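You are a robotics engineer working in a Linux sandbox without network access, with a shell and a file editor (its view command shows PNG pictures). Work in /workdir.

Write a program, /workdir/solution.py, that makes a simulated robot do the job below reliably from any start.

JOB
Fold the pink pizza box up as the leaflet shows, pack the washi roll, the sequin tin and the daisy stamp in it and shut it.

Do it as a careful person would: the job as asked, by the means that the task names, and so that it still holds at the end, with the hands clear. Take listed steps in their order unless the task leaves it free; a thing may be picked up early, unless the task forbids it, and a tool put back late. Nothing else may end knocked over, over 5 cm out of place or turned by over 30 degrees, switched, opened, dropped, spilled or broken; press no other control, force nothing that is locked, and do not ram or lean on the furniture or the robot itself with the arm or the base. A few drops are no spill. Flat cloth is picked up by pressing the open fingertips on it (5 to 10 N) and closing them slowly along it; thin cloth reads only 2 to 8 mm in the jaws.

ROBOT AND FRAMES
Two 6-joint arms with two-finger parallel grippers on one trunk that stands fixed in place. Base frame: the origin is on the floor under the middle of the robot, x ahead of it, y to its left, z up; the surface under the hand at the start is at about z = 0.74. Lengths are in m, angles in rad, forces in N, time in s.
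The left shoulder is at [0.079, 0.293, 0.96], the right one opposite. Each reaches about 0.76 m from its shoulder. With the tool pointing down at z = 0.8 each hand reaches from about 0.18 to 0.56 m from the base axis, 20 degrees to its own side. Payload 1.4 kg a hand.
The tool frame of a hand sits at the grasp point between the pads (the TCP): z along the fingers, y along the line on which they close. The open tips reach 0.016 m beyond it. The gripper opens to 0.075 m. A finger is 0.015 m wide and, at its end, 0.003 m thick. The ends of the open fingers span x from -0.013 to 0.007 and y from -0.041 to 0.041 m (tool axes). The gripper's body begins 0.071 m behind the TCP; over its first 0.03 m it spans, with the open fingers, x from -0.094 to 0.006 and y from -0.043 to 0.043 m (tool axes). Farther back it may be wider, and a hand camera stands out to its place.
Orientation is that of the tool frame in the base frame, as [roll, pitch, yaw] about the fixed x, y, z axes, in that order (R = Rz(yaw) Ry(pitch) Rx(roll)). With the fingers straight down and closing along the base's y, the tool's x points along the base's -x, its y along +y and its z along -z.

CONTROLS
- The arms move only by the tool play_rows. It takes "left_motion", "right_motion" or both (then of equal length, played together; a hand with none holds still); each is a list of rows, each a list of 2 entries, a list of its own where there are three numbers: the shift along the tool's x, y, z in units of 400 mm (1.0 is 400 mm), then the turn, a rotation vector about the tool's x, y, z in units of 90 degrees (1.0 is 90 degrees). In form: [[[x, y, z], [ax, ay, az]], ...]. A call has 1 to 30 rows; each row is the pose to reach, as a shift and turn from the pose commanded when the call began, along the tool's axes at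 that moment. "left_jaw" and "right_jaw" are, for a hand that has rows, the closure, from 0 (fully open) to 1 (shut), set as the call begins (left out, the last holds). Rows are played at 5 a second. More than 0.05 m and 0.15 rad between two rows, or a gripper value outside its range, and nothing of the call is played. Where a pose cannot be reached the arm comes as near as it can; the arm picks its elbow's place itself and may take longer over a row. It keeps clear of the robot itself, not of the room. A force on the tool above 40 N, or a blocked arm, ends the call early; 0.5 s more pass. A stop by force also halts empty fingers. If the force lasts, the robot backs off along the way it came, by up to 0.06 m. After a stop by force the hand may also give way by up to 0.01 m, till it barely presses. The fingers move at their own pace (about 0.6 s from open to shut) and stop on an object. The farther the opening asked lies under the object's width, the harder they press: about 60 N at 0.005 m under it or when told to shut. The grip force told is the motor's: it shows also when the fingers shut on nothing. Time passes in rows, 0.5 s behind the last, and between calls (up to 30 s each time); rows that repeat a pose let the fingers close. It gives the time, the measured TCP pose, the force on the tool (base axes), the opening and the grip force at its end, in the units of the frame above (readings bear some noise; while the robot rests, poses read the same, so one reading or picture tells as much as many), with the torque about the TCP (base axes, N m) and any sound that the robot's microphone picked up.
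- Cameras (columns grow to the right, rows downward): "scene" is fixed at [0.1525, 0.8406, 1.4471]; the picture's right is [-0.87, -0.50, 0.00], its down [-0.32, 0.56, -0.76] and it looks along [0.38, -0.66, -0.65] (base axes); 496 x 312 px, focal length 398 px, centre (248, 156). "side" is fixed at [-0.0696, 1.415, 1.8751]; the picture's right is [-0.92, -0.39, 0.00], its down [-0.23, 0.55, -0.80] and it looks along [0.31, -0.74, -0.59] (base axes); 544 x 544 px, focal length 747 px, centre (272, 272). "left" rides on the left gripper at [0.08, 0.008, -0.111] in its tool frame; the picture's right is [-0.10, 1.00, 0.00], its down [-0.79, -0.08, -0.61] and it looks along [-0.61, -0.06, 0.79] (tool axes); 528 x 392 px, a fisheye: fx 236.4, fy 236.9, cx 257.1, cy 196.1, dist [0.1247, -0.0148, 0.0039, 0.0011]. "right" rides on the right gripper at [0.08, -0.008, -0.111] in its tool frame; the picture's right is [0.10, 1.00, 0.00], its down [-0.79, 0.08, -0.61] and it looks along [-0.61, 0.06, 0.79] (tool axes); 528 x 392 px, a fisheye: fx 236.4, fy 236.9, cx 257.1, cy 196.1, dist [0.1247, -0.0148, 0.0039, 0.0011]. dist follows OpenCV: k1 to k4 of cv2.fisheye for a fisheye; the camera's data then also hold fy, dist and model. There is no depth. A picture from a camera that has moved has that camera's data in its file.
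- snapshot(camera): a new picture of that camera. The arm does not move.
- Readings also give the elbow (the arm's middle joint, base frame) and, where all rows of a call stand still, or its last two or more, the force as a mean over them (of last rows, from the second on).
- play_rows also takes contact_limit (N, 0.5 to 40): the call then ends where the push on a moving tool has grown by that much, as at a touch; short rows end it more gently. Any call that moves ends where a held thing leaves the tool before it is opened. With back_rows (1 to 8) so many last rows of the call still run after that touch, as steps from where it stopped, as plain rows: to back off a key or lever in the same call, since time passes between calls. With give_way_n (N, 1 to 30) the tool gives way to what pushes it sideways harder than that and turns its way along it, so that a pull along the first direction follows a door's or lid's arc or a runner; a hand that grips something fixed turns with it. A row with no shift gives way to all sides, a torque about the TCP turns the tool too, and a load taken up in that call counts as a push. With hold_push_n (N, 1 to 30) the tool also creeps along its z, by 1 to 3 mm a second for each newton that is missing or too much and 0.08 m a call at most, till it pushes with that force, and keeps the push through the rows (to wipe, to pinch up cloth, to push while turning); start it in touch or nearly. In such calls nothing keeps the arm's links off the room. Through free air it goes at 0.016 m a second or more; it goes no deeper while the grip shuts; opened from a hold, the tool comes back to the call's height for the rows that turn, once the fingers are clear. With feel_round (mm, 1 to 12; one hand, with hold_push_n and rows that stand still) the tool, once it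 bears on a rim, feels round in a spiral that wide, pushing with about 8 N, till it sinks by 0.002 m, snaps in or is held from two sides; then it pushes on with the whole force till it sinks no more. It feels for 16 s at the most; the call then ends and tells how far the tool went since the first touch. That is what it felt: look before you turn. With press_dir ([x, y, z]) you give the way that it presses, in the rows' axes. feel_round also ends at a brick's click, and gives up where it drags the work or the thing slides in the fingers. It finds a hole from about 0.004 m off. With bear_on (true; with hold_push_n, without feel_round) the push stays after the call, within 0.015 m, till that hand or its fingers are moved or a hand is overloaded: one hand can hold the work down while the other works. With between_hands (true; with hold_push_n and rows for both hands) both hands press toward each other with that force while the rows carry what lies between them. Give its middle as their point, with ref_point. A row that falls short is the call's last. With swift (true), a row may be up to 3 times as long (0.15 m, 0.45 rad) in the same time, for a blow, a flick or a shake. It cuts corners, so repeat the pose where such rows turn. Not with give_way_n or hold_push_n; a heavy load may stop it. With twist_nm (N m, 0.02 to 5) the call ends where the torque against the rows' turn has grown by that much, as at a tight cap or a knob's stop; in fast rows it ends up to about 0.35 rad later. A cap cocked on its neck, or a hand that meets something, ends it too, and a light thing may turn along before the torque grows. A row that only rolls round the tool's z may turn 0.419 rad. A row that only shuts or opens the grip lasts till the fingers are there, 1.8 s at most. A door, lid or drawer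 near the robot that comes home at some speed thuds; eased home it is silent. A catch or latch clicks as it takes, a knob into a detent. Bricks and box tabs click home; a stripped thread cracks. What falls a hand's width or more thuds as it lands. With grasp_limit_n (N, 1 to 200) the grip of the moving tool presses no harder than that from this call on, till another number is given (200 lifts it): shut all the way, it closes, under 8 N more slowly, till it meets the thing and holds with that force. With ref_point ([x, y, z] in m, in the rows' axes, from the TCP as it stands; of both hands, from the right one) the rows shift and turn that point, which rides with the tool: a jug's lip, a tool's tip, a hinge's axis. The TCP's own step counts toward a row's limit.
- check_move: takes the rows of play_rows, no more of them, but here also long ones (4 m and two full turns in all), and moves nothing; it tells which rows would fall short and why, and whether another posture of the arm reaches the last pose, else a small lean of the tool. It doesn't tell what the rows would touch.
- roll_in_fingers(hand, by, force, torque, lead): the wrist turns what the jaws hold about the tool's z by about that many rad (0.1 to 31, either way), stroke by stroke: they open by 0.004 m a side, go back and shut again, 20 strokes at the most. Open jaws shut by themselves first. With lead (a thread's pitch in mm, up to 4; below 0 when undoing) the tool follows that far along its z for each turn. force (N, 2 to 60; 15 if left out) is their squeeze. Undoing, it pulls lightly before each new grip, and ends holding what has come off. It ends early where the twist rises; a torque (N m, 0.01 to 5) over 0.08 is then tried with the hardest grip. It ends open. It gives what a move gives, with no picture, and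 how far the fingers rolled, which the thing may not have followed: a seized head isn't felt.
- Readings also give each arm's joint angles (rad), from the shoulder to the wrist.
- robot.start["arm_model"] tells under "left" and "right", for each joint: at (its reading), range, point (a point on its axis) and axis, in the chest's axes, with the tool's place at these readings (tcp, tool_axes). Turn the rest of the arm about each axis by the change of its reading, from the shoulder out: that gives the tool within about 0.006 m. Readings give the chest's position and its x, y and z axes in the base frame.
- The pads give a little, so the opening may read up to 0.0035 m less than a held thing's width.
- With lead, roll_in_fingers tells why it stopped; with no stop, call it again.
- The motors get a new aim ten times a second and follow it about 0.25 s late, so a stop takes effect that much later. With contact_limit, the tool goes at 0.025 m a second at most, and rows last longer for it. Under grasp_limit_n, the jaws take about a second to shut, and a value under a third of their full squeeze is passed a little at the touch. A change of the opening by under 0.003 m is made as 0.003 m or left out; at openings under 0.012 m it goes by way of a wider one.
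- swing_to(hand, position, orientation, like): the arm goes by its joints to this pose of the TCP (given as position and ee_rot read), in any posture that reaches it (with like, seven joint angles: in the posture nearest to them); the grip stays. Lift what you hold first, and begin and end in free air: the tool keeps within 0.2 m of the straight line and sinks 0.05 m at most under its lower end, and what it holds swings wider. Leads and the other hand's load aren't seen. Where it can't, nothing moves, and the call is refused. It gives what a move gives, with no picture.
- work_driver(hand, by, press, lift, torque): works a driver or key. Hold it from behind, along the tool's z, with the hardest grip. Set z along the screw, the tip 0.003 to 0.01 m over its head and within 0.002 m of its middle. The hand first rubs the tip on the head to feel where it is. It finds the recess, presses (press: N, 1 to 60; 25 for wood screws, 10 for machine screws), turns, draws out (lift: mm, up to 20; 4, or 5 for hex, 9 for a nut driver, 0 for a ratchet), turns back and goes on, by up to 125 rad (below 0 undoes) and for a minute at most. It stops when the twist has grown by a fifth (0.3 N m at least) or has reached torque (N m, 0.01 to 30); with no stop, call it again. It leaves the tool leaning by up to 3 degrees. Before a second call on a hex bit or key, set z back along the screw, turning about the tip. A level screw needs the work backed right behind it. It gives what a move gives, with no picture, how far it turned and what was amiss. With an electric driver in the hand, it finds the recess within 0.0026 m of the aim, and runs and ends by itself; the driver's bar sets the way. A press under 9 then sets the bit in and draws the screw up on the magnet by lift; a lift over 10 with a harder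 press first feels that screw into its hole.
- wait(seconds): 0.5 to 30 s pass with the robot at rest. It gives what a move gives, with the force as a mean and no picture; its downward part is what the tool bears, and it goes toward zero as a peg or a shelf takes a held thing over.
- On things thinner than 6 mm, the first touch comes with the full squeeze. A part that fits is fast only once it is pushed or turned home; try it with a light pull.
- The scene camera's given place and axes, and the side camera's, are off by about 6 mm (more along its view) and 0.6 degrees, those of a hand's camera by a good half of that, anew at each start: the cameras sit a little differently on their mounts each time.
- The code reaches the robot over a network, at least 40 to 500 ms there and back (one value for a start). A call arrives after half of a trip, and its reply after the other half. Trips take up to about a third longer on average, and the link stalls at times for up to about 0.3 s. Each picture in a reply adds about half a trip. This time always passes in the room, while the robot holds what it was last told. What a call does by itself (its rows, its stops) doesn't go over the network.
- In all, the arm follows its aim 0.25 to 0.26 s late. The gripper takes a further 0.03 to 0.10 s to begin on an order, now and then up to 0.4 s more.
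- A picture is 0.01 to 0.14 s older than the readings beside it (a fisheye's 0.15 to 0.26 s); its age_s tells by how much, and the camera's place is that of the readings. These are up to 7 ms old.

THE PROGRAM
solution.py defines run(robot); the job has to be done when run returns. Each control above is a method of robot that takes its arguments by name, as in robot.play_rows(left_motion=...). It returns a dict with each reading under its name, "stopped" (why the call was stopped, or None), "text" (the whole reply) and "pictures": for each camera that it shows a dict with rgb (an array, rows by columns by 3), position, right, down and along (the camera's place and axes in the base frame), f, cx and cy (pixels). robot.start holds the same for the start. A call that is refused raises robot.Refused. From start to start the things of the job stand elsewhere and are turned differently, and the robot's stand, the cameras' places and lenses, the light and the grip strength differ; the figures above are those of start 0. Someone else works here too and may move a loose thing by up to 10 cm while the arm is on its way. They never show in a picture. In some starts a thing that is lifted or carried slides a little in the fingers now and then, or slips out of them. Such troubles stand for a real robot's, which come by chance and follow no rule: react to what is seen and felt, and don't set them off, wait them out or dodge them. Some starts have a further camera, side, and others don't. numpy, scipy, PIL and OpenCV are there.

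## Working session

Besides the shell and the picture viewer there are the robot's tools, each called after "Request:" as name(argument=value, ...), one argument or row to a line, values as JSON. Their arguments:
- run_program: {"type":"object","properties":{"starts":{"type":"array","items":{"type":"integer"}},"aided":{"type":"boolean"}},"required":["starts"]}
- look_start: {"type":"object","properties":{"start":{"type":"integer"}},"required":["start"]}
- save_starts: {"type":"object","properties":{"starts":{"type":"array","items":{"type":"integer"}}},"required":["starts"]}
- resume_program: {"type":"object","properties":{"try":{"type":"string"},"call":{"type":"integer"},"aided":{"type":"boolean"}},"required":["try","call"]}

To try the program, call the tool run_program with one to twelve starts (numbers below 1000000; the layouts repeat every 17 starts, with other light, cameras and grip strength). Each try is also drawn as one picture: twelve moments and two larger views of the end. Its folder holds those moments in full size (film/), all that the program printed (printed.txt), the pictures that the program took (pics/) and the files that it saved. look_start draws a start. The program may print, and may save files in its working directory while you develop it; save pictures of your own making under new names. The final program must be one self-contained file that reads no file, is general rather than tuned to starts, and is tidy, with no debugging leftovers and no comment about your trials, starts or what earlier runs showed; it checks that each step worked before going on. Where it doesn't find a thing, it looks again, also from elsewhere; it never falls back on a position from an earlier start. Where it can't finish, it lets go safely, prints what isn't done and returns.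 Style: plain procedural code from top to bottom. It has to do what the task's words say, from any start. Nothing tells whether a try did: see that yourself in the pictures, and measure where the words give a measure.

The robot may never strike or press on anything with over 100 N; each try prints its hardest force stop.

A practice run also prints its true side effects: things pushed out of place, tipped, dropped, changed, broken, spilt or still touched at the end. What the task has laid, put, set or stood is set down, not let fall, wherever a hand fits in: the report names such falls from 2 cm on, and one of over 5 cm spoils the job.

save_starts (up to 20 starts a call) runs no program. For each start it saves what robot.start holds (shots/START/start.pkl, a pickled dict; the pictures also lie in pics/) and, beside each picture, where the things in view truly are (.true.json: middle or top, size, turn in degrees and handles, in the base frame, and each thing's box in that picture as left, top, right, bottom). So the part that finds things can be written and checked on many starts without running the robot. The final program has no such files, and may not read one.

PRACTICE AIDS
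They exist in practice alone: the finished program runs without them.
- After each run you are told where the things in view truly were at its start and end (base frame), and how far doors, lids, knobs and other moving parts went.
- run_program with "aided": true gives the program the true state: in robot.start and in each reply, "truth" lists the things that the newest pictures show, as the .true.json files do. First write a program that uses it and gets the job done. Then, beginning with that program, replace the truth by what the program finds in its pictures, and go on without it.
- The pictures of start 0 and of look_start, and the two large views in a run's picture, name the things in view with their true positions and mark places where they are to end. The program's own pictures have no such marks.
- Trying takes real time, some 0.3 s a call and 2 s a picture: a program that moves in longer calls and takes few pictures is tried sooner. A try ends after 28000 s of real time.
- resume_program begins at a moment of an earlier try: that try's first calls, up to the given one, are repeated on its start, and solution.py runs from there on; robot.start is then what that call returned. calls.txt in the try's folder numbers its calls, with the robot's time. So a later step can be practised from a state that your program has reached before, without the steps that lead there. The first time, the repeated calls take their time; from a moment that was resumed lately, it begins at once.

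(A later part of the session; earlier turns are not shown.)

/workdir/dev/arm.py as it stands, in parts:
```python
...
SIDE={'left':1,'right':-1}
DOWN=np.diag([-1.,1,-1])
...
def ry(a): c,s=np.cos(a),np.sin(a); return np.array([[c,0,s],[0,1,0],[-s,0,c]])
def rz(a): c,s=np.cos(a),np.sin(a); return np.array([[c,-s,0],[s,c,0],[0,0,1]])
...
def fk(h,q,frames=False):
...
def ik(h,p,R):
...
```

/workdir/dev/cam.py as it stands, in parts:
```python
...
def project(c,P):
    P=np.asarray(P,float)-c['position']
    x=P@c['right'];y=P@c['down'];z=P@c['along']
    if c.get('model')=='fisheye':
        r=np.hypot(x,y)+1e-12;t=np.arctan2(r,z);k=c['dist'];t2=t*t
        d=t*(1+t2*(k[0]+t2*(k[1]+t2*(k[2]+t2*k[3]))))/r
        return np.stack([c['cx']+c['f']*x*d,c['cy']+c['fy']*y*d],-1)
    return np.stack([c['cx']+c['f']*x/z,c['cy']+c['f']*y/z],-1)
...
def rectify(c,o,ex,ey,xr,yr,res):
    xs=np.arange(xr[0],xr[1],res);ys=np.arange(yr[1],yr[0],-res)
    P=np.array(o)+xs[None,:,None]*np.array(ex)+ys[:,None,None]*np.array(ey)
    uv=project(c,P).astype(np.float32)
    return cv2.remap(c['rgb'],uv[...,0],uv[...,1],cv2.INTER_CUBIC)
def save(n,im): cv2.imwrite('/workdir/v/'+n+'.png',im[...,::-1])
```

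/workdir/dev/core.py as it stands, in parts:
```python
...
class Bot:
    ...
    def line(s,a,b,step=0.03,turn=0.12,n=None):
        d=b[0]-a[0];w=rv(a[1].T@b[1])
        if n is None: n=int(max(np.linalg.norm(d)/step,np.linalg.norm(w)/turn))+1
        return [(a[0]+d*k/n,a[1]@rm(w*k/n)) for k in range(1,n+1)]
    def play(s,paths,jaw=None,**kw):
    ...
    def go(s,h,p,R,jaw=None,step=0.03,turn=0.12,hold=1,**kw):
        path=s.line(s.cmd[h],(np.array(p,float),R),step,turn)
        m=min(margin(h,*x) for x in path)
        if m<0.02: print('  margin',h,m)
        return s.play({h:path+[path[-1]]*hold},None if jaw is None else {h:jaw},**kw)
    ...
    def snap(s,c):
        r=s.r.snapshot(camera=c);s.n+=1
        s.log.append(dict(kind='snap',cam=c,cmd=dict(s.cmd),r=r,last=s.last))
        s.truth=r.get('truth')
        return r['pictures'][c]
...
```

```bash
cd /workdir/dev; cat > model.py <<'E'
import numpy as np,cv2
from scipy.ndimage import map_coordinates
from cam import *
from arm import *
HALF=np.array([(0,-169.3),(25,-169.3),(27,-173),(57,-173),(59,-169.3),(72,-169.3),(74.4,-123.8),(74.4,-117.1),(77.7,-117.1),(79.5,-117.1),(79.5,-124.5),(113,-124.5),(123,-105.5),(123,-65.8),(124.8,-65.8),(124.8,65.8),(123,65.8),(123,101),(113,120.5),(79.5,120.5),(79.5,117),(73,117),(73,123),(84,129.5),(94,139.5),(104,152.5),(112.5,168),(112.5,222.5),(73,238),(73,245.8),(68.5,245.8),(56.5,284.5),(0,284.5)])/1e3
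OUT=np.vstack([HALF,HALF[-2:0:-1]*[-1,1]])
def samples(poly,step=0.004,minlen=0.009):
    P=[];N=[];I=[]
    for i,(a,b) in enumerate(zip(poly,np.roll(poly,-1,0))):
        L=np.linalg.norm(b-a)
        if L<minlen: continue
        n=max(1,int((L-0.006)/step));t=(b-a)/L
        for s in np.linspace(0.003,L-0.003,n+2)[1:-1]:
            P.append(a+t*s);N.append([t[1],-t[0]]);I.append(i)
    return np.c_[P,np.zeros(len(P))],np.c_[N,np.zeros(len(P))],np.array(I)
def pinkness(rgb):
    f=rgb.astype(np.float32)+2
    return np.log(f[...,2]/f[...,1])
def moved(c,d):
    c=dict(c);R=Rot.from_rotvec(d[3:]).as_matrix()
    c['position']=c['position']+d[:3]
    for k in('right','down','along'): c[k]=R@c[k]
    return c
def fit_flat(c,o,yaw,verbose=False):
    P,N,I=samples(OUT);Rb=rz(yaw)
    P=P@Rb.T+[o[0],o[1],0.7415];N=N@Rb.T
    f=pinkness(c['rgb']);g=c['rgb'].astype(np.float32).mean(-1)
    H,W=f.shape
    for rng in(30,20,12,6,4,3,3):
        uv=project(c,P);T=np.cross(N,[0,0,1]);t=project(c,P+T*1e-4)-uv;t/=np.linalg.norm(t,axis=1)[:,None]
        n=np.c_[t[:,1],-t[:,0]];n*=np.sign(((project(c,P+N*1e-4)-uv)*n).sum(1))[:,None]
        s=np.arange(-rng-3,rng+3.01,0.5)
        Q=uv[:,None]+s[None,:,None]*n[:,None]
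        pr=sum(map_coordinates(f,[Q[...,1]+k*t[:,None,1],Q[...,0]+k*t[:,None,0]],order=1,mode='nearest') for k in(-1.5,0,1.5))/3
        gr=map_coordinates(g,[Q[...,1],Q[...,0]],order=1,cval=0)
        d=(pr[:,:-4]-pr[:,4:])[:,4:-4];ss=s[6:-6]
        dark=np.minimum(gr[:,:-12],gr[:,12:])<60
        d[dark]=0
        k=d.argmax(1);r=np.arange(len(k));ok=(d[r,k]>0.1)&(k>0)&(k<len(ss)-1)&(((P-c['position'])@c['along'])>0)
        k=np.clip(k,1,len(ss)-2);a,b_,e=d[r,k-1],d[r,k],d[r,k+1]
        off=ss[k]+0.5*np.clip(0.5*(a-e)/(a-2*b_+e-1e-9),-1,1)
        tgt=uv+off[:,None]*n
        for it in range(6):
            u0=project(c,P);res=((tgt-u0)*n).sum(1)
            J=np.stack([((project(moved(c,np.eye(6)[i]*1e-5),P)-u0)*n).sum(1)/1e-5 for i in range(6)],1)
            w=ok/(1+(res/max(0.7,rng/4))**2)
            A=(J*w[:,None]).T@J+np.diag([1/0.01**2]*3+[1/0.05**2]*3)*rng
            c=moved(c,np.linalg.solve(A,J.T@(w*res)))
    return c,dict(n=ok.sum(),rms=np.median(abs(res[ok])),cov=np.linalg.inv(A)*0.25,res=res,ok=ok,I=I,tgt=tgt,scale=np.linalg.norm(project(c,P+N*1e-3)-project(c,P),axis=1))
def draw(c,o,yaw,im=None,col=(0,0,255)):
    im=c['rgb'].copy() if im is None else im
    P,N,I=samples(OUT,0.004);P=P@rz(yaw).T+[o[0],o[1],0.7415]
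    for u,v in project(c,P):
        if 0<=u<im.shape[1]-1 and 0<=v<im.shape[0]-1: im[int(v+.5),int(u+.5)]=col
    return im
def axes(c): return np.array([c['right'],c['down'],c['along']]).T
E
cat > cal1.py <<'E'
import pickle
from model import *
data=[]
for run in('004_start8','004_start16'):
    L=[l for l in pickle.load(open(f'../runs/{run}/log.pkl','rb')) if l['kind']=='snap']
    ims=[]
    for l in L:
        h=l['cam'];c=l['r']['pictures'][h]
        B=[t for t in l['r']['truth'] if t['name']=='pink pizza box'][0]
        o=B['centre'];yaw=np.radians(B['yaw'])
        c2,info=fit_flat(c,o,yaw)
        R=Rot.from_euler('xyz',l['last'][h+'_ee_rot']).as_matrix();p=np.array(l['last'][h+'_position'])
        dR=axes(c2)@axes(c).T
        tip=p+R@[0,0,0.016];tip2=c2['position']+dR@(tip-c['position'])
        print(h[0],o[:2],info['n'],round(info['rms'],2),'cam',np.round((c2['position']-c['position'])*1e3,1),'rot',np.round(np.degrees(Rot.from_matrix(dR).as_rotvec()),1),'tip',np.round((tip2-tip)*1e3,1),'z',round(tip[2],3),'trail',np.round((p-l['cmd'][h][0])*1e3,1))
        ims.append(draw(c2,o,yaw,draw(c,o,yaw,None,(0,255,0))))
        data.append((run,h,l,c2,info))
save('a',np.vstack([np.hstack([ims[i] for i in r]) for r in((0,3,5),(12,15,17))]))
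pickle.dump(data,open('cal1.pkl','wb'))
E
python3 cal1.py
```

```text
l [0.38, 0.124] 192 0.14 cam [ 8.2  6.9 -4.8] rot [ 0.8  2.1 -1.4] tip [ 4.1  5.1 -9.8] z 0.788 trail [ 1.7 -1.5  4.3]
l [0.38, 0.124] 139 0.14 cam [ 1.3  7.3 -1.9] rot [ 0.   1.5 -0.7] tip [-1.7  6.5 -3.8] z 0.824 trail [-0.5 -0.1  4. ]
l [0.38, 0.124] 231 0.14 cam [ 8.9  5.8 -7.1] rot [ 0.6  2.3 -0.9] tip [ 2.8  6.7 -8.8] z 0.793 trail [-2.   0.5 -3.3]
l [0.38, 0.124] 195 0.18 cam [ 9.8 11.6 -1.6] rot [ 1.2  2.3 -0.6] tip [ 5.  12.9 -6. ] z 0.843 trail [-0.6  0.   1.7]
l [0.38, 0.124] 213 0.21 cam [10.1  9.  -5.1] rot [ 0.2  2.7 -0.6] tip [ 3.1  9.  -7. ] z 0.823 trail [-2.7 -2.3  2.6]
l [0.38, 0.124] 175 0.15 cam [ 5.9 13.5 -6.4] rot [ 1.7  1.8 -1.3] tip [  3.3  12.2 -11.7] z 0.823 trail [-2.1  1.8 -7.2]
l [0.38, 0.124] 148 0.27 cam [ 6.5  9.9 -1. ] rot [ 0.4  2.  -0.8] tip [ 2.5  9.6 -4.1] z 0.813 trail [ 0.1 -0.4  1.8]
l [0.38, 0.124] 167 0.15 cam [ 6.3  9.7 -3.5] rot [ 1.1  2.3 -1. ] tip [ 1.6  9.7 -8.5] z 0.837 trail [ -8.3   4.9 -12.9]
l [0.38, 0.124] 223 0.13 cam [11.7  9.2 -4.6] rot [ 1.4  2.3 -1.2] tip [ 6.1 10.1 -9.8] z 0.833 trail [-1.2  0.4 -2.9]
l [0.38, 0.124] 162 0.1 cam [-0.1  9.5 -8.7] rot [ 1.   1.  -1.2] tip [ -1.9   8.2 -11.3] z 0.86 trail [2.  0.1 5.8]
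l [0.38, 0.124] 151 0.11 cam [ 3.5  5.9 -7.5] rot [ 1.3  1.2 -0.9] tip [  0.9   6.2 -10.8] z 0.834 trail [-2.4  0.1  1.7]
l [0.38, 0.124] 183 0.2 cam [11.9  7.9 -6.9] rot [ 1.4  2.1 -1.3] tip [  6.5   8.7 -11.7] z 0.846 trail [-0.3 -0.9 -3.2]
r [0.38, 0.124] 161 0.26 cam [ 12.7 -14.8  -0.4] rot [-4.1  0.3  1.8] tip [  8.5 -19.7  -9.2] z 0.811 trail [ 0.2 -7.9  5.6]
r [0.38, 0.124] 206 0.28 cam [ 10.  -11.    0.7] rot [-3.   1.2  2. ] tip [  4.3 -15.5  -5.3] z 0.81 trail [ 2.1 -0.5  6.8]
r [0.38, 0.124] 109 0.32 cam [  9.1 -14.4  -0.8] rot [-2.9  1.3  2.1] tip [  4.5 -17.7  -5.3] z 0.783 trail [  2.5  -7.1 -10.8]
r [0.38, 0.124] 137 0.12 cam [ 6.2 -9.8 -3.9] rot [-3.5  0.4  1.8] tip [  1.5 -12.4 -12.5] z 0.855 trail [-2.1  1.7  7.8]
r [0.38, 0.124] 138 0.14 cam [  0.7 -15.   -5. ] rot [-3.9  0.8  1.9] tip [ -1.1 -16.7  -7.9] z 0.777 trail [ 1.6 -0.8  3.3]
r [0.38, 0.124] 156 0.19 cam [  8.8 -15.9  -3.8] rot [-4.4  0.5  1.6] tip [  5.4 -18.9 -12.3] z 0.783 trail [ -0.   -6.3 -14.1]
r [0.38, 0.124] 103 0.12 cam [  0.8 -10.2  -7.8] rot [-3.7  0.8  1.9] tip [ -2.  -12.5 -12.3] z 0.781 trail [ -4.   -2.6 -16.1]
r [0.38, 0.124] 187 0.15 cam [  7.2 -16.1  -5.2] rot [-3.   0.3  1.2] tip [  4.3 -18.2 -12. ] z 0.78 trail [  1.6  -2.9 -11.9]
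r [0.38, 0.124] 114 0.12 cam [12.  -8.4 -3.9] rot [-3.5  1.   1.9] tip [  7.3 -17.1  -7.7] z 0.778 trail [ 2.6  1.1 10.6]
r [0.379, 0.129] 131 0.11 cam [ -0.2 -12.2 -13. ] rot [-4.5  0.5  2.3] tip [ -1.1 -13.4 -14.3] z 0.784 trail [-1.2 -0.3 -6. ]
r [0.379, 0.129] 220 0.2 cam [11.1 -9.8 -2.8] rot [-2.9  1.1  2.5] tip [  4.3 -14.5  -8.9] z 0.858 trail [ 2.7 -1.1  6.6]
r [0.379, 0.129] 172 0.16 cam [ 11.1 -16.3  -1.6] rot [-3.6  0.6  2.5] tip [  6.6 -19.1  -7.5] z 0.775 trail [4.6 0.6 6.5]
l [0.401, 0.193] 166 0.26 cam [-4.8 -4.3  1.6] rot [ 2.  -0.   0.7] tip [-3.9 -1.1 -0.7] z 0.787 trail [-1.3 -1.1  3.9]
l [0.401, 0.193] 167 0.23 cam [-0.  -7.3 -2.2] rot [ 2.5 -0.4 -1.4] tip [ 1.8 -3.4 -0. ] z 0.824 trail [-0.6  1.3  4.2]
l [0.401, 0.193] 212 0.26 cam [-2.5 -2.4  4.4] rot [ 2.2 -0.6 -0.5] tip [-2.2  1.7  1.2] z 0.792 trail [-3.5  0.3 -3.8]
l [0.401, 0.193] 167 0.25 cam [-1.  -5.   1.1] rot [ 2.6 -1.  -0.6] tip [ 0.7 -1.1  1.9] z 0.841 trail [-0.8  1.3 -0.1]
l [0.401, 0.193] 167 0.25 cam [-1.2 -6.9  4.6] rot [ 2.1 -0.5 -0.9] tip [-0.6 -2.5  3.6] z 0.822 trail [-0.2 -2.4  1.5]
l [0.401, 0.193] 178 0.2 cam [-2.4 -3.2 -1.2] rot [ 2.5 -0.7  0.2] tip [-1.7 -0.3  0.1] z 0.825 trail [-1.6  1.8 -5.1]
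l [0.401, 0.193] 145 0.3 cam [ 0.  -5.4 -0.6] rot [ 2.4 -0.9 -1.3] tip [ 2.5 -2.5  2.1] z 0.814 trail [-1.1  0.9  2.1]
l [0.401, 0.193] 161 0.24 cam [-2.7 -3.7  0.5] rot [ 2.6 -0.6  0. ] tip [-1.7  0.6  0.5] z 0.838 trail [ -8.3   8.2 -11.6]
l [0.401, 0.193] 222 0.25 cam [-3.6 -1.8  3.1] rot [ 2.1 -0.7  0.1] tip [-2.2  1.9  2.1] z 0.832 trail [-1.3 -1.8 -3.7]
l [0.401, 0.193] 203 0.26 cam [-0.4 -4.4 -3.2] rot [ 2.6 -0.3  0.3] tip [-0.1 -0.3 -2.4] z 0.85 trail [ 0.   2.3 -4.1]
l [0.401, 0.193] 167 0.19 cam [-0.2 -5.5 -2.5] rot [ 2.5 -0.4  0.2] tip [ 0.6 -1.  -2.2] z 0.832 trail [-3.1 -0.3  0.3]
l [0.401, 0.193] 205 0.29 cam [-4.  -0.9  1.9] rot [ 1.7 -0.5  0.5] tip [-2.5  2.  -0.4] z 0.846 trail [-0.6 -2.7 -3.4]
r [0.401, 0.193] 153 0.18 cam [ 4.1 -6.5 -0.7] rot [-2.4 -1.   1.2] tip [ 2.8 -9.2 -5.6] z 0.812 trail [1.7 1.6 6.5]
r [0.401, 0.193] 157 0.22 cam [-0.8 -3.7 -2.4] rot [-1.6 -0.8  1.9] tip [-1.5 -4.2 -3.2] z 0.802 trail [3.3 1.2 8.3]
r [0.401, 0.193] 90 0.12 cam [-4.1 -1.  -6.3] rot [-2.3 -0.9  1.3] tip [-3.8 -2.  -6.5] z 0.78 trail [ -3.7  -4.5 -17.7]
r [0.401, 0.193] 180 0.22 cam [ 0.2 -5.8 -4.7] rot [-1.8 -1.2  0.6] tip [ 0.2 -7.1 -7.5] z 0.777 trail [  1.3  -4.8 -14.9]
r [0.402, 0.194] 98 0.11 cam [-0.8 -5.  -3.5] rot [-1.4 -0.9  1.4] tip [-0.5 -8.9 -5.6] z 0.762 trail [-5.4 -0.4 -5.9]
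r [0.401, 0.198] 122 0.14 cam [-3.5  0.6 -7.6] rot [-2.5 -0.8  0.9] tip [-2.5 -1.  -6.2] z 0.777 trail [ -5.   -0.9 -12.5]
r [0.401, 0.197] 142 0.17 cam [ 7.9 -4.3  0.5] rot [-1.6 -0.7  2.1] tip [ 5.3 -8.3 -2.6] z 0.827 trail [0.6 2.5 5.1]
r [0.401, 0.197] 153 0.2 cam [ 0.7 -3.9 -3.9] rot [-1.5 -0.9  2.4] tip [-0.2 -3.9 -4.5] z 0.821 trail [ -2.8  -2.9 -13.8]
r [0.401, 0.197] 187 0.22 cam [-0.1 -6.  -4.9] rot [-2.3 -0.8  1.7] tip [-0.9 -4.9 -5.5] z 0.785 trail [-5.4 -5.6  2.7]
r [0.401, 0.197] 177 0.16 cam [ 2.  -5.6 -2.2] rot [-1.5 -1.3  1.9] tip [-0.  -6.6 -4.5] z 0.79 trail [0.2 2.2 3.4]
r [0.401, 0.197] 169 0.17 cam [ 1.3 -6.7 -4.4] rot [-2.1 -0.8  2. ] tip [ 0.3 -5.5 -4.9] z 0.777 trail [-1.1 -1.7  0.5]
r [0.401, 0.197] 233 0.21 cam [ 2.6 -6.  -2.6] rot [-2.2 -0.5  1.6] tip [ 0.6 -7.2 -5.5] z 0.828 trail [ -0.5  -3.8 -13.6]
```

View /workdir/v/a.png

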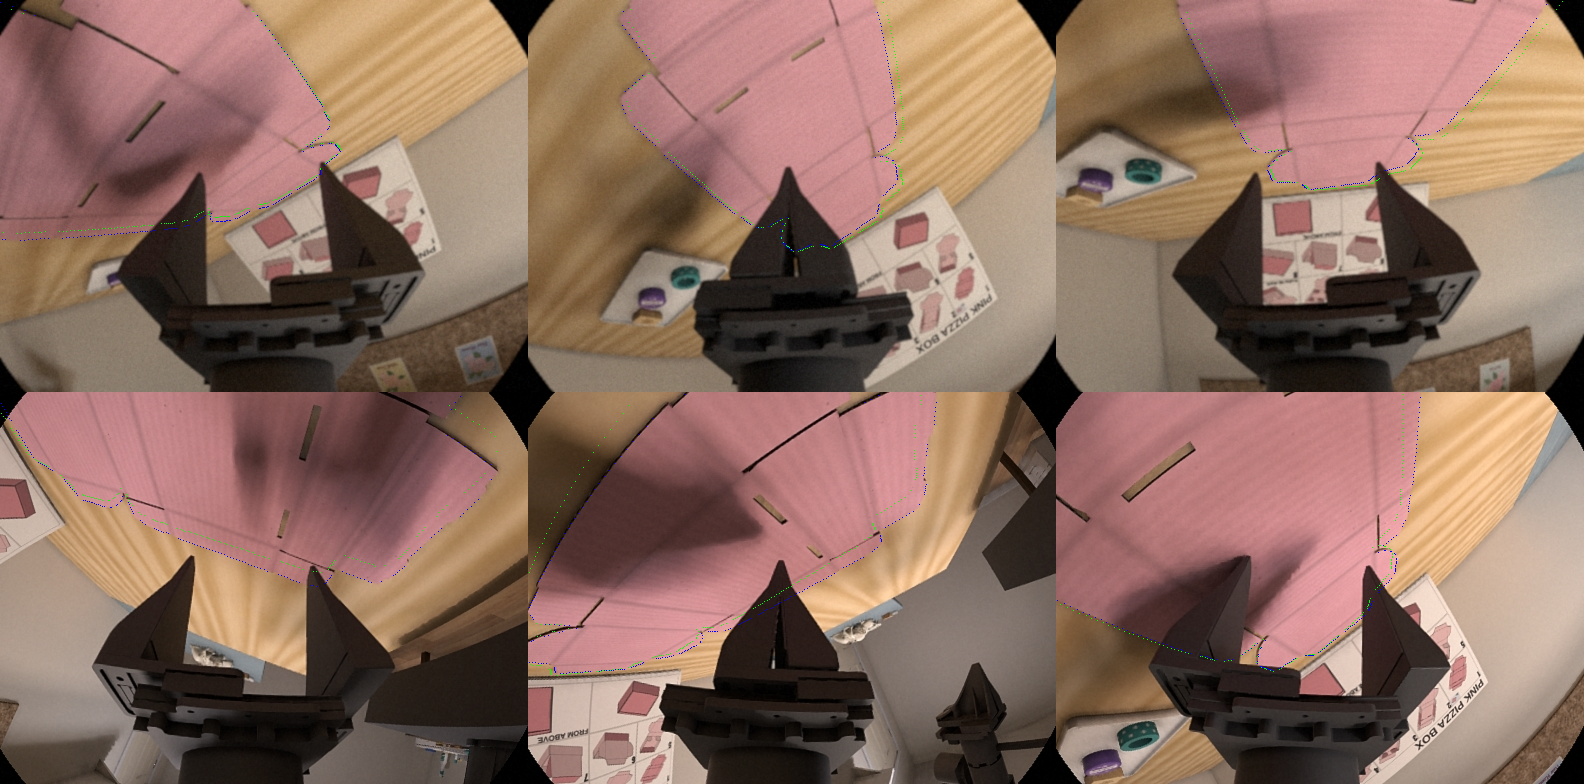

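```bash
cd /workdir/dev; cat > cal2.py <<'E'
import pickle
from model import *
from scipy.optimize import least_squares
data=pickle.load(open('cal1.pkl','rb'))
prev=None
for run,h,l,c2,info in data[:24]+data[36:]:
    q=np.delete(l['last'][h+'_joint angles'],2);qc=ik(h,*l['cmd'][h])
    if prev is not None: print(h[0],np.round((q-qc)*1e3).astype(int),np.round((qc-prev)*1e3).astype(int),np.round(l['last'][h+'_wrist_force'],0))
    prev=qc
E
python3 cal2.py
```

```text
l [  5 -22  18 -12  12 -10] [   45   598 -1381  1587    41  1280] [-5.  3.  0.]
l [  6  20 -13  17  10  17] [   98  -590  1050  -835   -67 -1788] [ 4. -3. -1.]
l [ -2 -14   9  -7 -12 -11] [ 300  233 -532  511  392 1169] [-3.  5.  0.]
l [  5 -18  15  -9  -6  13] [-248  210 -179   -5   -2 -949] [-3.  2.  0.]
l [ -5  22  -9  17 -14  -9] [ 169 -362  517 -643   -9 1274] [ 2. -3. -1.]
l [  7 -10   7  -6  10  -6] [ -75  165 -242  689 -101   68] [-3.  3.  1.]
l [ 8 27 11 14 14 12] [ -13  -72  -65 -255  -41 -405] [-0. -1. -2.]
l [ -3  15 -11  16  -7   9] [  93 -420  734 -491  173 -803] [ 3. -3. -1.]
l [  3 -15 -12  19  10 -11] [-175   96 -150  -82 -493 1754] [ 0. -1.  2.]
l [  9 -21  22 -17  14  16] [ -35  208 -210  151 -133 -177] [-4.  2. -0.]
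l [  2  21 -19  21  -1  16] [  148  -422   484  -303   358 -1850] [ 3. -2. -0.]
r [ -6 -29  25  11   7  10] [  421   898 -1176   483   -26   540] [-2. -4.  1.]
r [ -1 -23  17 -14   8   4] [-234  154 -345  456  -34  -35] [-5. -4.  0.]
r [ -9  23   1   1  11 -15] [  24  -73  170   -1 -113  982] [ 4.  4. -2.]
r [  8 -46  66 -45  17  15] [ -73  294 -680   10 -259 -878] [-8. -7. -1.]
r [ -6 -15  19 -17 -14 -15] [  87  -94  402  -84  588 1281] [-4. -6.  0.]
r [-5 31 -9 16  6 15] [ 154  -64  109 -274   29 -925] [ 4.  6. -1.]
r [  5  33 -14  20  14 -12] [-385 -109  319 -274 -539 1070] [ 5.  4. -0.]
r [ -4  31 -12   4  12  11] [ 146 -148  248  -68 -176 -857] [ 3.  4. -2.]
r [ -8 -23  -5  13 -16  10] [  278   206  -347   417   621 -1549] [ 0. -1.  2.]
r [  0  16 -11  11  -7 -13] [-282 -177  405 -615  -91 2823] [ 2.  3. -0.]
r [ -9 -21  19 -20  -9  10] [    6    93  -643   813  -179 -2404] [-3. -4. -1.]
r [ -7 -16   8 -11  -6 -16] [ 150  381 -435  196   81 1300] [-6. -8.  1.]
r [  1 -15  12 -16  12  16] [ 146 -164  246 -322   68 -814] [-3. -6. -0.]
r [  0 -24  11 -10  12 -16] [-179  157 -333  536 -141  963] [-1. -2.  1.]
r [  2  32 -15  25  14 -15] [-199  -79  337 -707 -172  553] [ 5.  5. -1.]
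r [ -4  31 -10  10  16   9] [ 137 -184  334 -122 -174 -852] [ 4.  4. -2.]
r [  6  16 -17  19 -10  18] [  239   301  -554   535   603 -1587] [ 3.  5. -1.]
r [  3  27 -17  23 -11 -15] [-248 -293  636 -727  -81 2846] [ 4.  5. -2.]
r [ -5 -16  11 -16 -14  16] [  177    71  -508   889  -173 -2359] [-2. -4. -0.]
r [  6  28  -6   8  16 -12] [-211 -153  357 -299 -321 1765] [4. 6. 0.]
r [ -1 -25  30  12 -14  16] [ 233  121  -61 -244  653 -164] [-4. -6.  0.]
r [  6 -19  23 -26  13  16] [-171   -8  -27  225 -631 -690] [-5. -5. -0.]
r [ -3 -12  24 -16 -16 -15] [ 125   -7   41 -128  523  711] [-2. -4.  0.]
r [ -8  27  -5  10 -15  11] [  60 -112  -11  124  223 -953] [ 3.  6. -1.]
```

```bash
cd /workdir/dev; cat > cal3.py <<'E'
import pickle
from model import *
from scipy.optimize import least_squares
data=pickle.load(open('cal1.pkl','rb'))
def grav(h,q):
    F=fk(h,q,True)
    ms=[(1,1.47,[0,0,0.13]),(2,0.98,[0.12,0,0.055]),(3,0.47,[0.03,0,-0.06]),(4,0.4,[0,0,-0.01]),(5,0.55,[0.005,0,0.07])]
    ax=[F[0][1][:,2]*-SIDE[h],F[1][1][:,1],F[2][1][:,1],F[3][1][:,1],F[4][1][:,0]*SIDE[h],-F[5][1][:,2]*SIDE[h]]
    return np.array([sum(np.cross(F[k][0]+F[k][1]@c-F[j][0],[0,0,-9.81*m])@ax[j] for k,m,c in ms if k>=j) for j in range(6)])
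def study(use):
  out=[]
  for run in('004_start8','004_start16'):
    for h in SIDE:
        D=[d for d in data if d[0]==run and d[1]==h]
        if h=='right': D=D[:9] if run=='004_start8' else D[6:]
        pre=[]
        for _,_,l,c2,info in D:
            c=l['r']['pictures'][h]
            R=Rot.from_euler('xyz',l['last'][h+'_ee_rot']).as_matrix();p=np.array(l['last'][h+'_position'])
            q=ik(h,p,R);qc=ik(h,*l['cmd'][h])
            pre.append((q,R.T@(c['position']-p),R.T@axes(c),grav(h,q),np.clip((qc-q)/0.008,-1,1),c2,np.linalg.cholesky(np.linalg.inv(info['cov']+np.diag([0.0003**2]*3+[0.001**2]*3))).T))
        sig=np.r_[[0.02]*6,[0.003]*3,[0.006]*3,[0.002,0.002,0.0003,1e-6,1e-6,0.006],np.array([0,.004,.004,.02,.02,.02])*use[0]+1e-9,np.ones(6)*0.003*use[1]+1e-9,np.ones(6)*0.003*use[2]+1e-9,np.array([.003]*3+[0.01]*3)*use[3]+1e-9]
        def err(x):
            E=[]
            for q,cp,cR,g,sg,c2,W in pre:
                p,R=fk(h,q+x[:6]+x[18:24]*g+x[24:30]*sg+x[30:36]*np.tanh(g/0.05))
                P=p+R@(cp+x[6:9]);A=R@Rot.from_rotvec(x[9:12]).as_matrix()@cR
                Rb=Rot.from_rotvec(x[39:42]).as_matrix();o=np.array([0.06,0.3*SIDE[h],0.9]);P=Rb@(P-o)+o+x[36:39];A=Rb@A
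                Rb=Rot.from_rotvec(x[15:18]).as_matrix();o=np.array([0.39,0.15,0.74]);P=Rb@(P-o)+o+x[12:15];A=Rb@A
                E.append(np.r_[P-c2['position'],Rot.from_matrix(A@axes(c2).T).as_rotvec()])
            return np.array(E)
        f=lambda z: np.r_[np.concatenate([k[-1]@e for k,e in zip(pre,err(z*sig))]),z]
        r=least_squares(f,np.zeros(len(sig)));x=r.x*sig;E=err(x)
        print(use,run[4:],h,'cost',round(r.cost),'mm',np.round(E[:,:3].std(0)*1e3,1),'deg',np.round(np.degrees(E[:,3:].std(0)),2))
        if sum(use)>=3: print('    dq',np.round(x[:6]*1e3),'cam',np.round(x[6:12]*1e3,1),'k',np.round(x[18:24]*1e3,1),'dir',np.round(x[24:30]*1e3,1),'bl',np.round(x[30:36]*1e3,1),np.round(x[36:]*1e3,1))
if __name__=='__main__':
  for use in((0,0,0,0),(1,0,0,0),(1,1,0,0),(1,1,1,0),(1,1,1,1)): study(use)
E
python3 cal3.py
```

```text
(0, 0, 0, 0) start8 left cost 217 mm [1.6 1.1 0.5] deg [0.23 0.21 0.15]
(0, 0, 0, 0) start8 right cost 235 mm [1.8 1.3 1.1] deg [0.31 0.17 0.23]
(0, 0, 0, 0) start16 left cost 130 mm [0.5 0.6 0.2] deg [0.15 0.16 0.17]
(0, 0, 0, 0) start16 right cost 74 mm [1.1 0.4 0.8] deg [0.11 0.19 0.17]
(1, 0, 0, 0) start8 left cost 151 mm [1.3 1.1 0.5] deg [0.21 0.15 0.15]
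(1, 0, 0, 0) start8 right cost 219 mm [1.7 1.3 1.1] deg [0.23 0.19 0.23]
(1, 0, 0, 0) start16 left cost 96 mm [0.4 0.6 0.3] deg [0.14 0.09 0.17]
(1, 0, 0, 0) start16 right cost 60 mm [1.  0.4 0.7] deg [0.09 0.15 0.18]
(1, 1, 0, 0) start8 left cost 128 mm [1.3 1.  0.4] deg [0.19 0.13 0.17]
(1, 1, 0, 0) start8 right cost 91 mm [1.5 0.8 1. ] deg [0.22 0.15 0.09]
(1, 1, 0, 0) start16 left cost 55 mm [0.4 0.5 0.3] deg [0.13 0.08 0.09]
(1, 1, 0, 0) start16 right cost 22 mm [0.8 0.3 0.7] deg [0.12 0.11 0.06]
(1, 1, 1, 0) start8 left cost 121 mm [1.3 1.  0.4] deg [0.19 0.12 0.15]
    dq [-14.  -8.   4.  18. -11. -21.] cam [ 1.9  1.8  5.1  4.5 -5.7  0.7] k [ 0.   0.4  3.   8.8 29.3 14.9] dir [-1.6 -1.3 -0.3 -0.3  0.9 -1. ] bl [ 0.  -0.2  0.1  5.   0.   6.7] [ 0. -0. -0. -0. -0.  0.]
(1, 1, 1, 0) start8 right cost 89 mm [1.5 0.8 0.9] deg [0.22 0.15 0.08]
    dq [-13.  22.  -4.  32.   9. -41.] cam [ 1.9  0.5 -3.9 -0.2 -5.9 -3.9] k [-0.  -0.5  2.   7.4 26.6  6.5] dir [-5.5 -1.3 -0.1 -0.8 -1.8 -1.5] bl [ 0.   0.5 -0.1  0.7 -1.8  2.8] [-0. -0.  0.  0. -0. -0.]
(1, 1, 1, 0) start16 left cost 52 mm [0.4 0.5 0.3] deg [0.13 0.08 0.09]
    dq [14. -7.  3. -8. 39. -5.] cam [ 1.5 -2.5 -2.7 -4.3 -2.4  1.8] k [0.  0.5 1.9 5.2 7.4 6.3] dir [-2.9 -0.2 -0.5 -1.8 -1.3 -1.8] bl [ 0.  -0.1  0.1  5.1  0.3  2.8] [ 0. -0. -0.  0. -0. -0.]
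(1, 1, 1, 0) start16 right cost 22 mm [0.8 0.3 0.7] deg [0.12 0.11 0.07]
    dq [ -1.  -1.  -0.   3.  15. -33.] cam [ 2.7  3.  -3.1  3.2 -1.1 -4.4] k [ 0.   0.7  2.  -2.6 11.4  4.7] dir [-3.3 -1.2 -0.4 -0.4 -0.6 -2.9] bl [ 0.  -0.  -0.   0.1  0.7  2.1] [ 0.  0.  0.  0. -0.  0.]
(1, 1, 1, 1) start8 left cost 67 mm [1.2 0.8 0.5] deg [0.18 0.1  0.06]
    dq [ -9.  -5.   6.  27. -20. -16.] cam [ 1.9  1.9  4.7  5.6 -5.4  0.6] k [ 0.   1.2  1.3 11.  33.3  8.4] dir [-3.1 -1.1 -0.1 -0.5 -0.1 -2. ] bl [-0.  -0.1  0.1  3.1  0.5  3.7] [  8.2  -0.2  -2.4   3.6 -15.7   2.2]
(1, 1, 1, 1) start8 right cost 60 mm [1.4 0.8 0.7] deg [0.22 0.15 0.06]
    dq [ -6.   6.   6.  35.  -1. -36.] cam [ 2.2 -0.2 -3.7 -0.4 -6.1 -3.2] k [-0.   0.5  0.9  7.  27.1  1.4] dir [-4.7 -1.8 -0.7 -0.9 -1.8 -2.5] bl [ 0.   0.1  0.1  0.8 -1.4  0.6] [  5.7   1.3  -1.6  -6.9 -10.8  -1.6]
(1, 1, 1, 1) start16 left cost 43 mm [0.4 0.5 0.3] deg [0.1  0.08 0.08]
    dq [10.  3.  0. -4. 38. -4.] cam [ 1.5 -2.5 -3.3 -3.9 -1.6  1.7] k [-0.   0.8  1.5  6.1  9.1  4.5] dir [-3.1 -0.4 -0.5 -1.7 -1.9 -2. ] bl [0.  0.1 0.  4.6 0.8 2. ] [  3.1  -2.3  -1.8  -2.3 -11.8  -2.4]
(1, 1, 1, 1) start16 right cost 17 mm [0.8 0.2 0.6] deg [0.1  0.11 0.09]
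    dq [  2.   7.   5.   2.   9. -29.] cam [ 2.7  2.9 -3.4  3.2 -0.7 -4.1] k [ 0.   0.2  1.2 -1.1 13.7  4.3] dir [-3.5 -1.3 -0.4 -0.5 -1.  -3. ] bl [0.  0.2 0.1 0.  0.3 1.9] [ 3.8  0.4 -0.5 -1.2 -8.   0.6]
```

```bash
cd /workdir; cat > solution.py <<'E'
import sys; sys.path.insert(0,'/workdir/dev')
from core import *
def run(robot):
    b=Bot(robot)
    b.go('right',[0.3,-0.25,0.95],DOWN,step=0.045)
    W=np.array([0.40,0.06,0.90])
    def L(yaw):
        R=rz(np.radians(yaw))@DOWN
        return W+R@[0.03,0,0],R
    b.go('left',*L(-45),step=0.045)
    Rr=rz(np.radians(45))@ry(-np.radians(78))@DOWN
    b.go('right',W+[0,0,0.03]-0.085*Rr[:,2]-0.055*Rr[:,0],Rr,step=0.04)
    for jaw in(0,1):
        for yaw in ((-135,-90,-45,0,45) if jaw==0 else (45,0,-45,-90,-135)):
            b.go('left',*L(yaw),jaw=jaw,hold=3);b.snap('right')
    b.save()
E
```

```text
(no output)
```

Request:
run_program(
  starts=[16],
)

```text
start 16: the program ran to its end; ended at 40 s after 23 calls; force stops 0; side effects: none; picture: runs/005_start16/film.png
truly, at the start (base frame, m): pink pizza box middle [0.401, 0.193, 0.741], turned -96.0 degrees; washi roll middle [0.477, -0.075, 0.752], turned -171.0 degrees; pink pizza box inside top [0.403, 0.193, 0.743], turned -96.0 degrees; sequin tin middle [0.465, -0.15, 0.752], turned -159.0 degrees; daisy stamp middle [0.497, -0.217, 0.753], turned -179.0 degrees; pink pizza box front wall middle [0.308, 0.203, 0.741], turned to -0.0 degrees (shut 90.0, open 0.0); pink pizza box wall top middle [0.281, 0.205, 0.741], turned to -0.0 degrees (shut 90.0, open 0.0); pink pizza box right front ear middle [0.296, 0.103, 0.741], turned to -0.0 degrees (shut 90.0, open 0.0); pink pizza box inner wall middle [0.254, 0.208, 0.741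], turned to 0.0 degrees (shut 90.0, open 0.0); pink pizza box right side middle [0.391, 0.093, 0.741], turned to -0.0 degrees (shut 90.0, open 0.0); pink pizza box left front ear middle [0.317, 0.303, 0.741], turned to -0.0 degrees (shut 90.0, open 0.0); pink pizza box left side middle [0.411, 0.293, 0.741], turned to -0.0 degrees (shut 90.0, open 0.0); goods tray middle [0.477, -0.148, 0.746], turned -171.0 degrees; pink pizza box back wall middle [0.494, 0.184, 0.741], turned to -0.0 degrees (shut 90.0, open 0.0); pink pizza box right back ear middle [0.483, 0.084, 0.741], turned to 0.0 degrees (shut 90.0, open 0.0); pink pizza box left back ear middle [0.504, 0.284, 0.741], turned to 0.0 degrees (shut 90.0, open 0.0)
truly, at the end (base frame, m): pink pizza box middle [0.401, 0.193, 0.741], turned -96.0 degrees; washi roll middle [0.477, -0.075, 0.752], turned -171.0 degrees; pink pizza box inside top [0.403, 0.193, 0.743], turned -96.0 degrees; sequin tin middle [0.465, -0.15, 0.752], turned -159.0 degrees; daisy stamp middle [0.497, -0.217, 0.753], turned -179.0 degrees; pink pizza box right side middle [0.391, 0.093, 0.741], turned to -0.0 degrees (shut 90.0, open 0.0); pink pizza box right back ear middle [0.483, 0.084, 0.741], turned to 0.0 degrees (shut 90.0, open 0.0); pink pizza box back wall middle [0.494, 0.184, 0.741], turned to -0.0 degrees (shut 90.0, open 0.0); pink pizza box right front ear middle [0.296, 0.103, 0.741], turned to -0.0 degrees (shut 90.0, open 0.0); pink pizza box right lid wing middle [0.575, 0.085, 0.741], turned to 0.0 degrees (shut 90.0, open 0.0); pink pizza box front wall middle [0.308, 0.203, 0.741], turned to -0.0 degrees (shut 90.0, open 0.0); pink pizza box lid middle [0.581, 0.175, 0.741], turned to 0.0 degrees (shut 90.0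, open 0.0); pink pizza box wall top middle [0.281, 0.205, 0.741], turned to -0.0 degrees (shut 90.0, open 0.0); pink pizza box left side middle [0.411, 0.293, 0.741], turned to -0.0 degrees (shut 90.0, open 0.0); pink pizza box inner wall middle [0.254, 0.208, 0.741], turned to 0.0 degrees (shut 90.0, open 0.0); pink pizza box left back ear middle [0.504, 0.284, 0.741], turned to 0.0 degrees (shut 90.0, open 0.0)
truly, parts that move: pink pizza box front wall turns from 90 (shut) to 0 (open) degrees: -0 at the start, -0 to -0 on the way, -0 at the end; pink pizza box wall top turns from 90 (shut) to 0 (open) degrees: -0 at the start, -0 to -0 on the way, -0 at the end; pink pizza box right front ear turns from 90 (shut) to 0 (open) degrees: -0 at the start, -0 to -0 on the way, -0 at the end; pink pizza box inner wall turns from 90 (shut) to 0 (open) degrees: 0 at the start, 0 to 0 on the way, 0 at the end; pink pizza box right side turns from 90 (shut) to 0 (open) degrees: -0 at the start, -0 to -0 on the way, -0 at the end; pink pizza box left front ear turns from 90 (shut) to 0 (open) degrees: -0 at the start, -0 to -0 on the way, -0 at the end; pink pizza box left side turns from 90 (shut) to 0 (open) degrees: -0 at the start, -0 to -0 on the way, -0 at the end; pink pizza box back wall turns from 90 (shut) to 0 (open) degrees: -0 at the start, -0 to -0 on the way, -0 at the end
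```

```bash
cd /workdir/dev; cat > grip1.py <<'E'
import pickle
from model import *
L=[l for l in pickle.load(open('../runs/005_start16/log.pkl','rb')) if l['kind']=='snap']
ims=[]
for l in L:
    c=l['r']['pictures']['right'];h='left'
    R=Rot.from_euler('xyz',l['last'][h+'_ee_rot']).as_matrix();p=np.array(l['last'][h+'_position'])
    o=p+R@[-0.03,0,0];v=R.T@(o-c['position']);print(v,np.degrees(np.arctan2(v[1],v[0])))
    v[2]=0;v/=np.linalg.norm(v);ex=R@np.cross(v,[0,0,-1])
    im=rectify(c,o,ex,-R[:,2],(-0.09,0.09),(-0.03,0.13),0.0005)
    ims.append((255*(im/255.)**0.5).astype(np.uint8))
save('a',np.vstack([np.hstack([ims[i] for i in r]) for r in((0,1,2,3),(9,8,7,6))]))
E
python3 grip1.py
```

```text
[0.2077 0.0395 0.0556] 10.76204213113995
[0.1455 0.139  0.0474] 43.70416955983808
[0.0068 0.1971 0.046 ] 88.0253737095761
[-0.1367  0.1417  0.0462] 133.96129694858277
[-0.2071  0.0778  0.0623] 159.41720840622625
[-0.2081  0.0767  0.0628] 159.75713324568997
[-0.1352  0.152   0.0452] 131.6536701093083
[0.0078 0.203  0.0439] 87.80471466139392
[0.148  0.1378 0.0486] 42.94926048749521
[ 0.2012 -0.0065  0.0542] -1.8595273990455434
```

View /workdir/v/a.png

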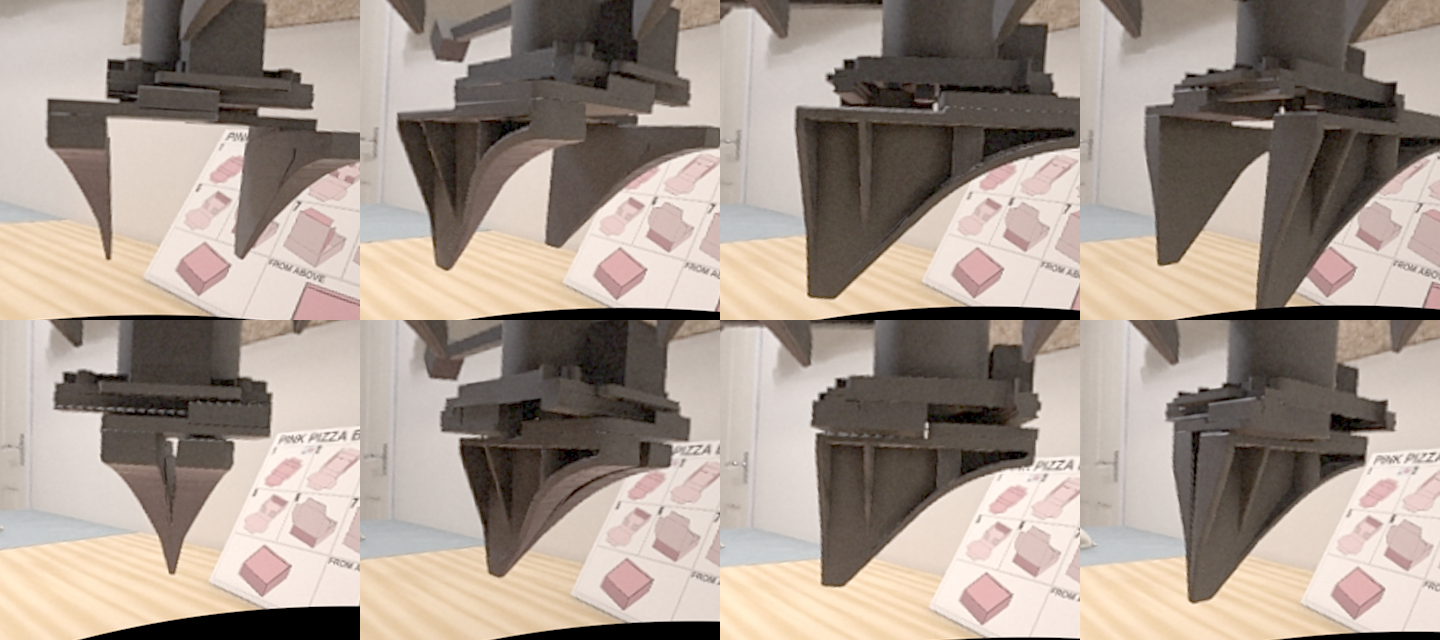

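```bash
cd /workdir; cat > solution.py <<'E'
import sys; sys.path.insert(0,'/workdir/dev')
from core import *
def run(robot):
    t0=time.time()
    b=Bot(robot)
    rng=np.random.default_rng(0)
    for P,tilt in(({'left':[0.33,0.25,0.88],'right':[0.33,-0.25,0.88]},0),({'left':[0.58,0.25,0.86],'right':[0.58,-0.25,0.86]},30)):
        R=ry(-np.radians(tilt))@rz(0.7)@DOWN
        b.play({h:b.line(b.cmd[h],(np.array(P[h]),R),n=12) for h in SIDE})
        q0={h:ik(h,np.array(P[h]),R) for h in SIDE};q=dict(q0)
        for k in range(30):
            paths={}
            n=(1,2,4,8)[k%4]
            for h in SIDE:
                qn=q0[h]+rng.uniform(-1,1,6)*[0.02,0.04,0.04,0.04,0.04,0.04]
                paths[h]=[fk(h,q[h]+(qn-q[h])*i/n) for i in range(1,n+1)];q[h]=qn
            try: b.play(paths)
            except robot.Refused as e: print(e);continue
            if k%5==0: b.play({h:[b.cmd[h]]*5 for h in SIDE})
    b.save()
    print(time.time()-t0)
E
```

```text
(no output)
```

Request:
run_program(
  starts=[4],
)

```text
start 4: the program ran to its end; ended at 104 s after 74 calls; force stops 0; side effects: none; picture: runs/006_start4/film.png
truly, at the start (base frame, m): pink pizza box middle [0.273, 0.241, 0.741], turned -45.0 degrees; washi roll middle [0.293, -0.051, 0.752], turned -103.0 degrees; pink pizza box inside top [0.274, 0.243, 0.743], turned -45.0 degrees; sequin tin middle [0.357, -0.091, 0.752], turned -91.0 degrees; daisy stamp middle [0.432, -0.088, 0.753], turned -111.0 degrees; pink pizza box back wall middle [0.339, 0.307, 0.741], turned to -0.0 degrees (shut 90.0, open 0.0); goods tray middle [0.36, -0.079, 0.746], turned -103.0 degrees; pink pizza box right side middle [0.344, 0.17, 0.741], turned to -0.0 degrees (shut 90.0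, open 0.0); pink pizza box right back ear middle [0.41, 0.236, 0.741], turned to 0.0 degrees (shut 90.0, open 0.0); pink pizza box left side middle [0.202, 0.313, 0.741], turned to -0.0 degrees (shut 90.0, open 0.0); pink pizza box front wall middle [0.207, 0.176, 0.741], turned to -0.0 degrees (shut 90.0, open 0.0); pink pizza box left back ear middle [0.268, 0.378, 0.741], turned to 0.0 degrees (shut 90.0, open 0.0); pink pizza box lid middle [0.401, 0.37, 0.741], turned to 0.0 degrees (shut 90.0, open 0.0); pink pizza box wall top middle [0.188, 0.156, 0.741], turned to -0.0 degrees (shut 90.0, open 0.0); pink pizza box right front ear middle [0.277, 0.103, 0.741], turned to -0.0 degrees (shut 90.0, open 0.0); pink pizza box left front ear middle [0.135, 0.245, 0.741], turned to -0.0 degrees (shut 90.0, open 0.0)
truly, at the end (base frame, m): pink pizza box middle [0.273, 0.241, 0.741], turned -45.0 degrees; washi roll middle [0.293, -0.051, 0.752], turned -103.0 degrees; pink pizza box inside top [0.274, 0.243, 0.743], turned -45.0 degrees; sequin tin middle [0.357, -0.091, 0.752], turned -91.0 degrees; daisy stamp middle [0.432, -0.088, 0.753], turned -111.0 degrees; pink pizza box right lid wing middle [0.467, 0.308, 0.741], turned to 0.0 degrees (shut 90.0, open 0.0); pink pizza box right back ear middle [0.41, 0.236, 0.741], turned to 0.0 degrees (shut 90.0, open 0.0); leaflet middle [0.793, 0.273, 0.873], turned -93.0 degrees; pink pizza box lid middle [0.401, 0.37, 0.741], turned to 0.0 degrees (shut 90.0, open 0.0); pink pizza box lid flap middle [0.46, 0.428, 0.741], turned to 0.0 degrees (shut 90.0, open 0.0); pink pizza box back wall middle [0.339, 0.307, 0.741], turned to -0.0 degrees (shut 90.0, open 0.0); pink pizza box right side middle [0.344, 0.17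, 0.741], turned to -0.0 degrees (shut 90.0, open 0.0); goods tray middle [0.36, -0.079, 0.746], turned -103.0 degrees; pink pizza box left lid wing middle [0.34, 0.435, 0.741], turned to 0.0 degrees (shut 90.0, open 0.0); pink pizza box left back ear middle [0.268, 0.378, 0.741], turned to 0.0 degrees (shut 90.0, open 0.0); pink pizza box right front ear middle [0.277, 0.103, 0.741], turned to -0.0 degrees (shut 90.0, open 0.0)
truly, parts that move: pink pizza box back wall turns from 90 (shut) to 0 (open) degrees: -0 at the start, -0 to -0 on the way, -0 at the end; pink pizza box right side turns from 90 (shut) to 0 (open) degrees: -0 at the start, -0 to -0 on the way, -0 at the end; pink pizza box right back ear turns from 90 (shut) to 0 (open) degrees: 0 at the start, 0 to 0 on the way, 0 at the end; pink pizza box left side turns from 90 (shut) to 0 (open) degrees: -0 at the start, -0 to -0 on the way, -0 at the end; pink pizza box front wall turns from 90 (shut) to 0 (open) degrees: -0 at the start, -0 to -0 on the way, -0 at the end; pink pizza box left back ear turns from 90 (shut) to 0 (open) degrees: 0 at the start, 0 to 0 on the way, 0 at the end; pink pizza box lid turns from 90 (shut) to 0 (open) degrees: 0 at the start, 0 to 0 on the way, 0 at the end; pink pizza box wall top turns from 90 (shut) to 0 (open) degrees: -0 at the start, -0 to -0 on the way, -0 at the end
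90.47268652915955
```

```bash
cd /workdir/dev; cat > fr1.py <<'E'
import pickle,sys
from model import *
L=pickle.load(open('../runs/006_start4/log.pkl','rb'))
from PIL import Image,ImageDraw
im=Image.new('RGB',(1500,800),'white');d=ImageDraw.Draw(im)
for hi,h in enumerate(SIDE):
    Q=np.array([ik(h,np.array(l['r'][h+'_position']),Rot.from_euler('xyz',l['r'][h+'_ee_rot']).as_matrix()) for l in L]);C=np.array([ik(h,*l['cmd'][h]) for l in L])
    T=np.array([l['r']['time'] for l in L])
    for j in range(6):
        ox,oy=125+250*j,200+400*hi
        d.line([ox-120,oy,ox+120,oy],fill='gray');d.line([ox,oy-190,ox,oy+190],fill='gray')
        for g in range(-40,41,10): d.line([ox-3,oy-g*4.5,ox+3,oy-g*4.5],fill='gray')
        for k in range(1,len(L)):
            x=(C[k,j]-Q[k-1,j])*1e3;y=(C[k,j]-Q[k,j])*1e3
            if abs(x)>80: continue
            col='green' if abs(C[k]-C[k-1]).max()<1e-6 else ('red' if k<37 else 'blue')
            d.ellipse([ox+x*1.5-2,oy-y*4.5-2,ox+x*1.5+2,oy-y*4.5+2],fill=col)
    k=np.where(abs(np.diff(C,axis=0)).max(1)<1e-6)[0]
    print(np.round((Q[k+1]-Q[k])[:6]*1e3,1))
im.save('../v/a.png')
print(np.round(np.diff(T)[:12],2))
E
python3 fr1.py
```

```text
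[[ -0.4  -0.9  -1.5 -10.2   3.3   7.1]
 [  0.4  -0.4  -0.7   0.4  -0.6   5.4]
 [  0.1  -1.5   2.8   0.2  -1.4   0.1]
 [  0.7   0.1  -0.9   0.    2.1   0.7]
 [ -1.8   3.8  -1.    1.4   1.5  -1.8]
 [  3.    2.2  -5.9  15.    1.5   5.1]]
[[-0.6 -0.4  1.6  5.1 -1.2 -9.5]
 [-0.4  0.8 -0.2 -5.   2.5  6.6]
 [-0.1 -2.5 -0.7  0.6 -1.1  5. ]
 [-0.2 -0.1 -0.1 -2.1 -2.3  1.7]
 [ 1.6  0.6 -0.5  1.   0.6 -9.4]
 [-0.4 -0.1  1.8 -8.5 -4.1 -3.6]]
[0.8 1.5 1.2 1.4 2.2 0.8 1.1 1.5 1.4 2.2 0.7 1.1]
```

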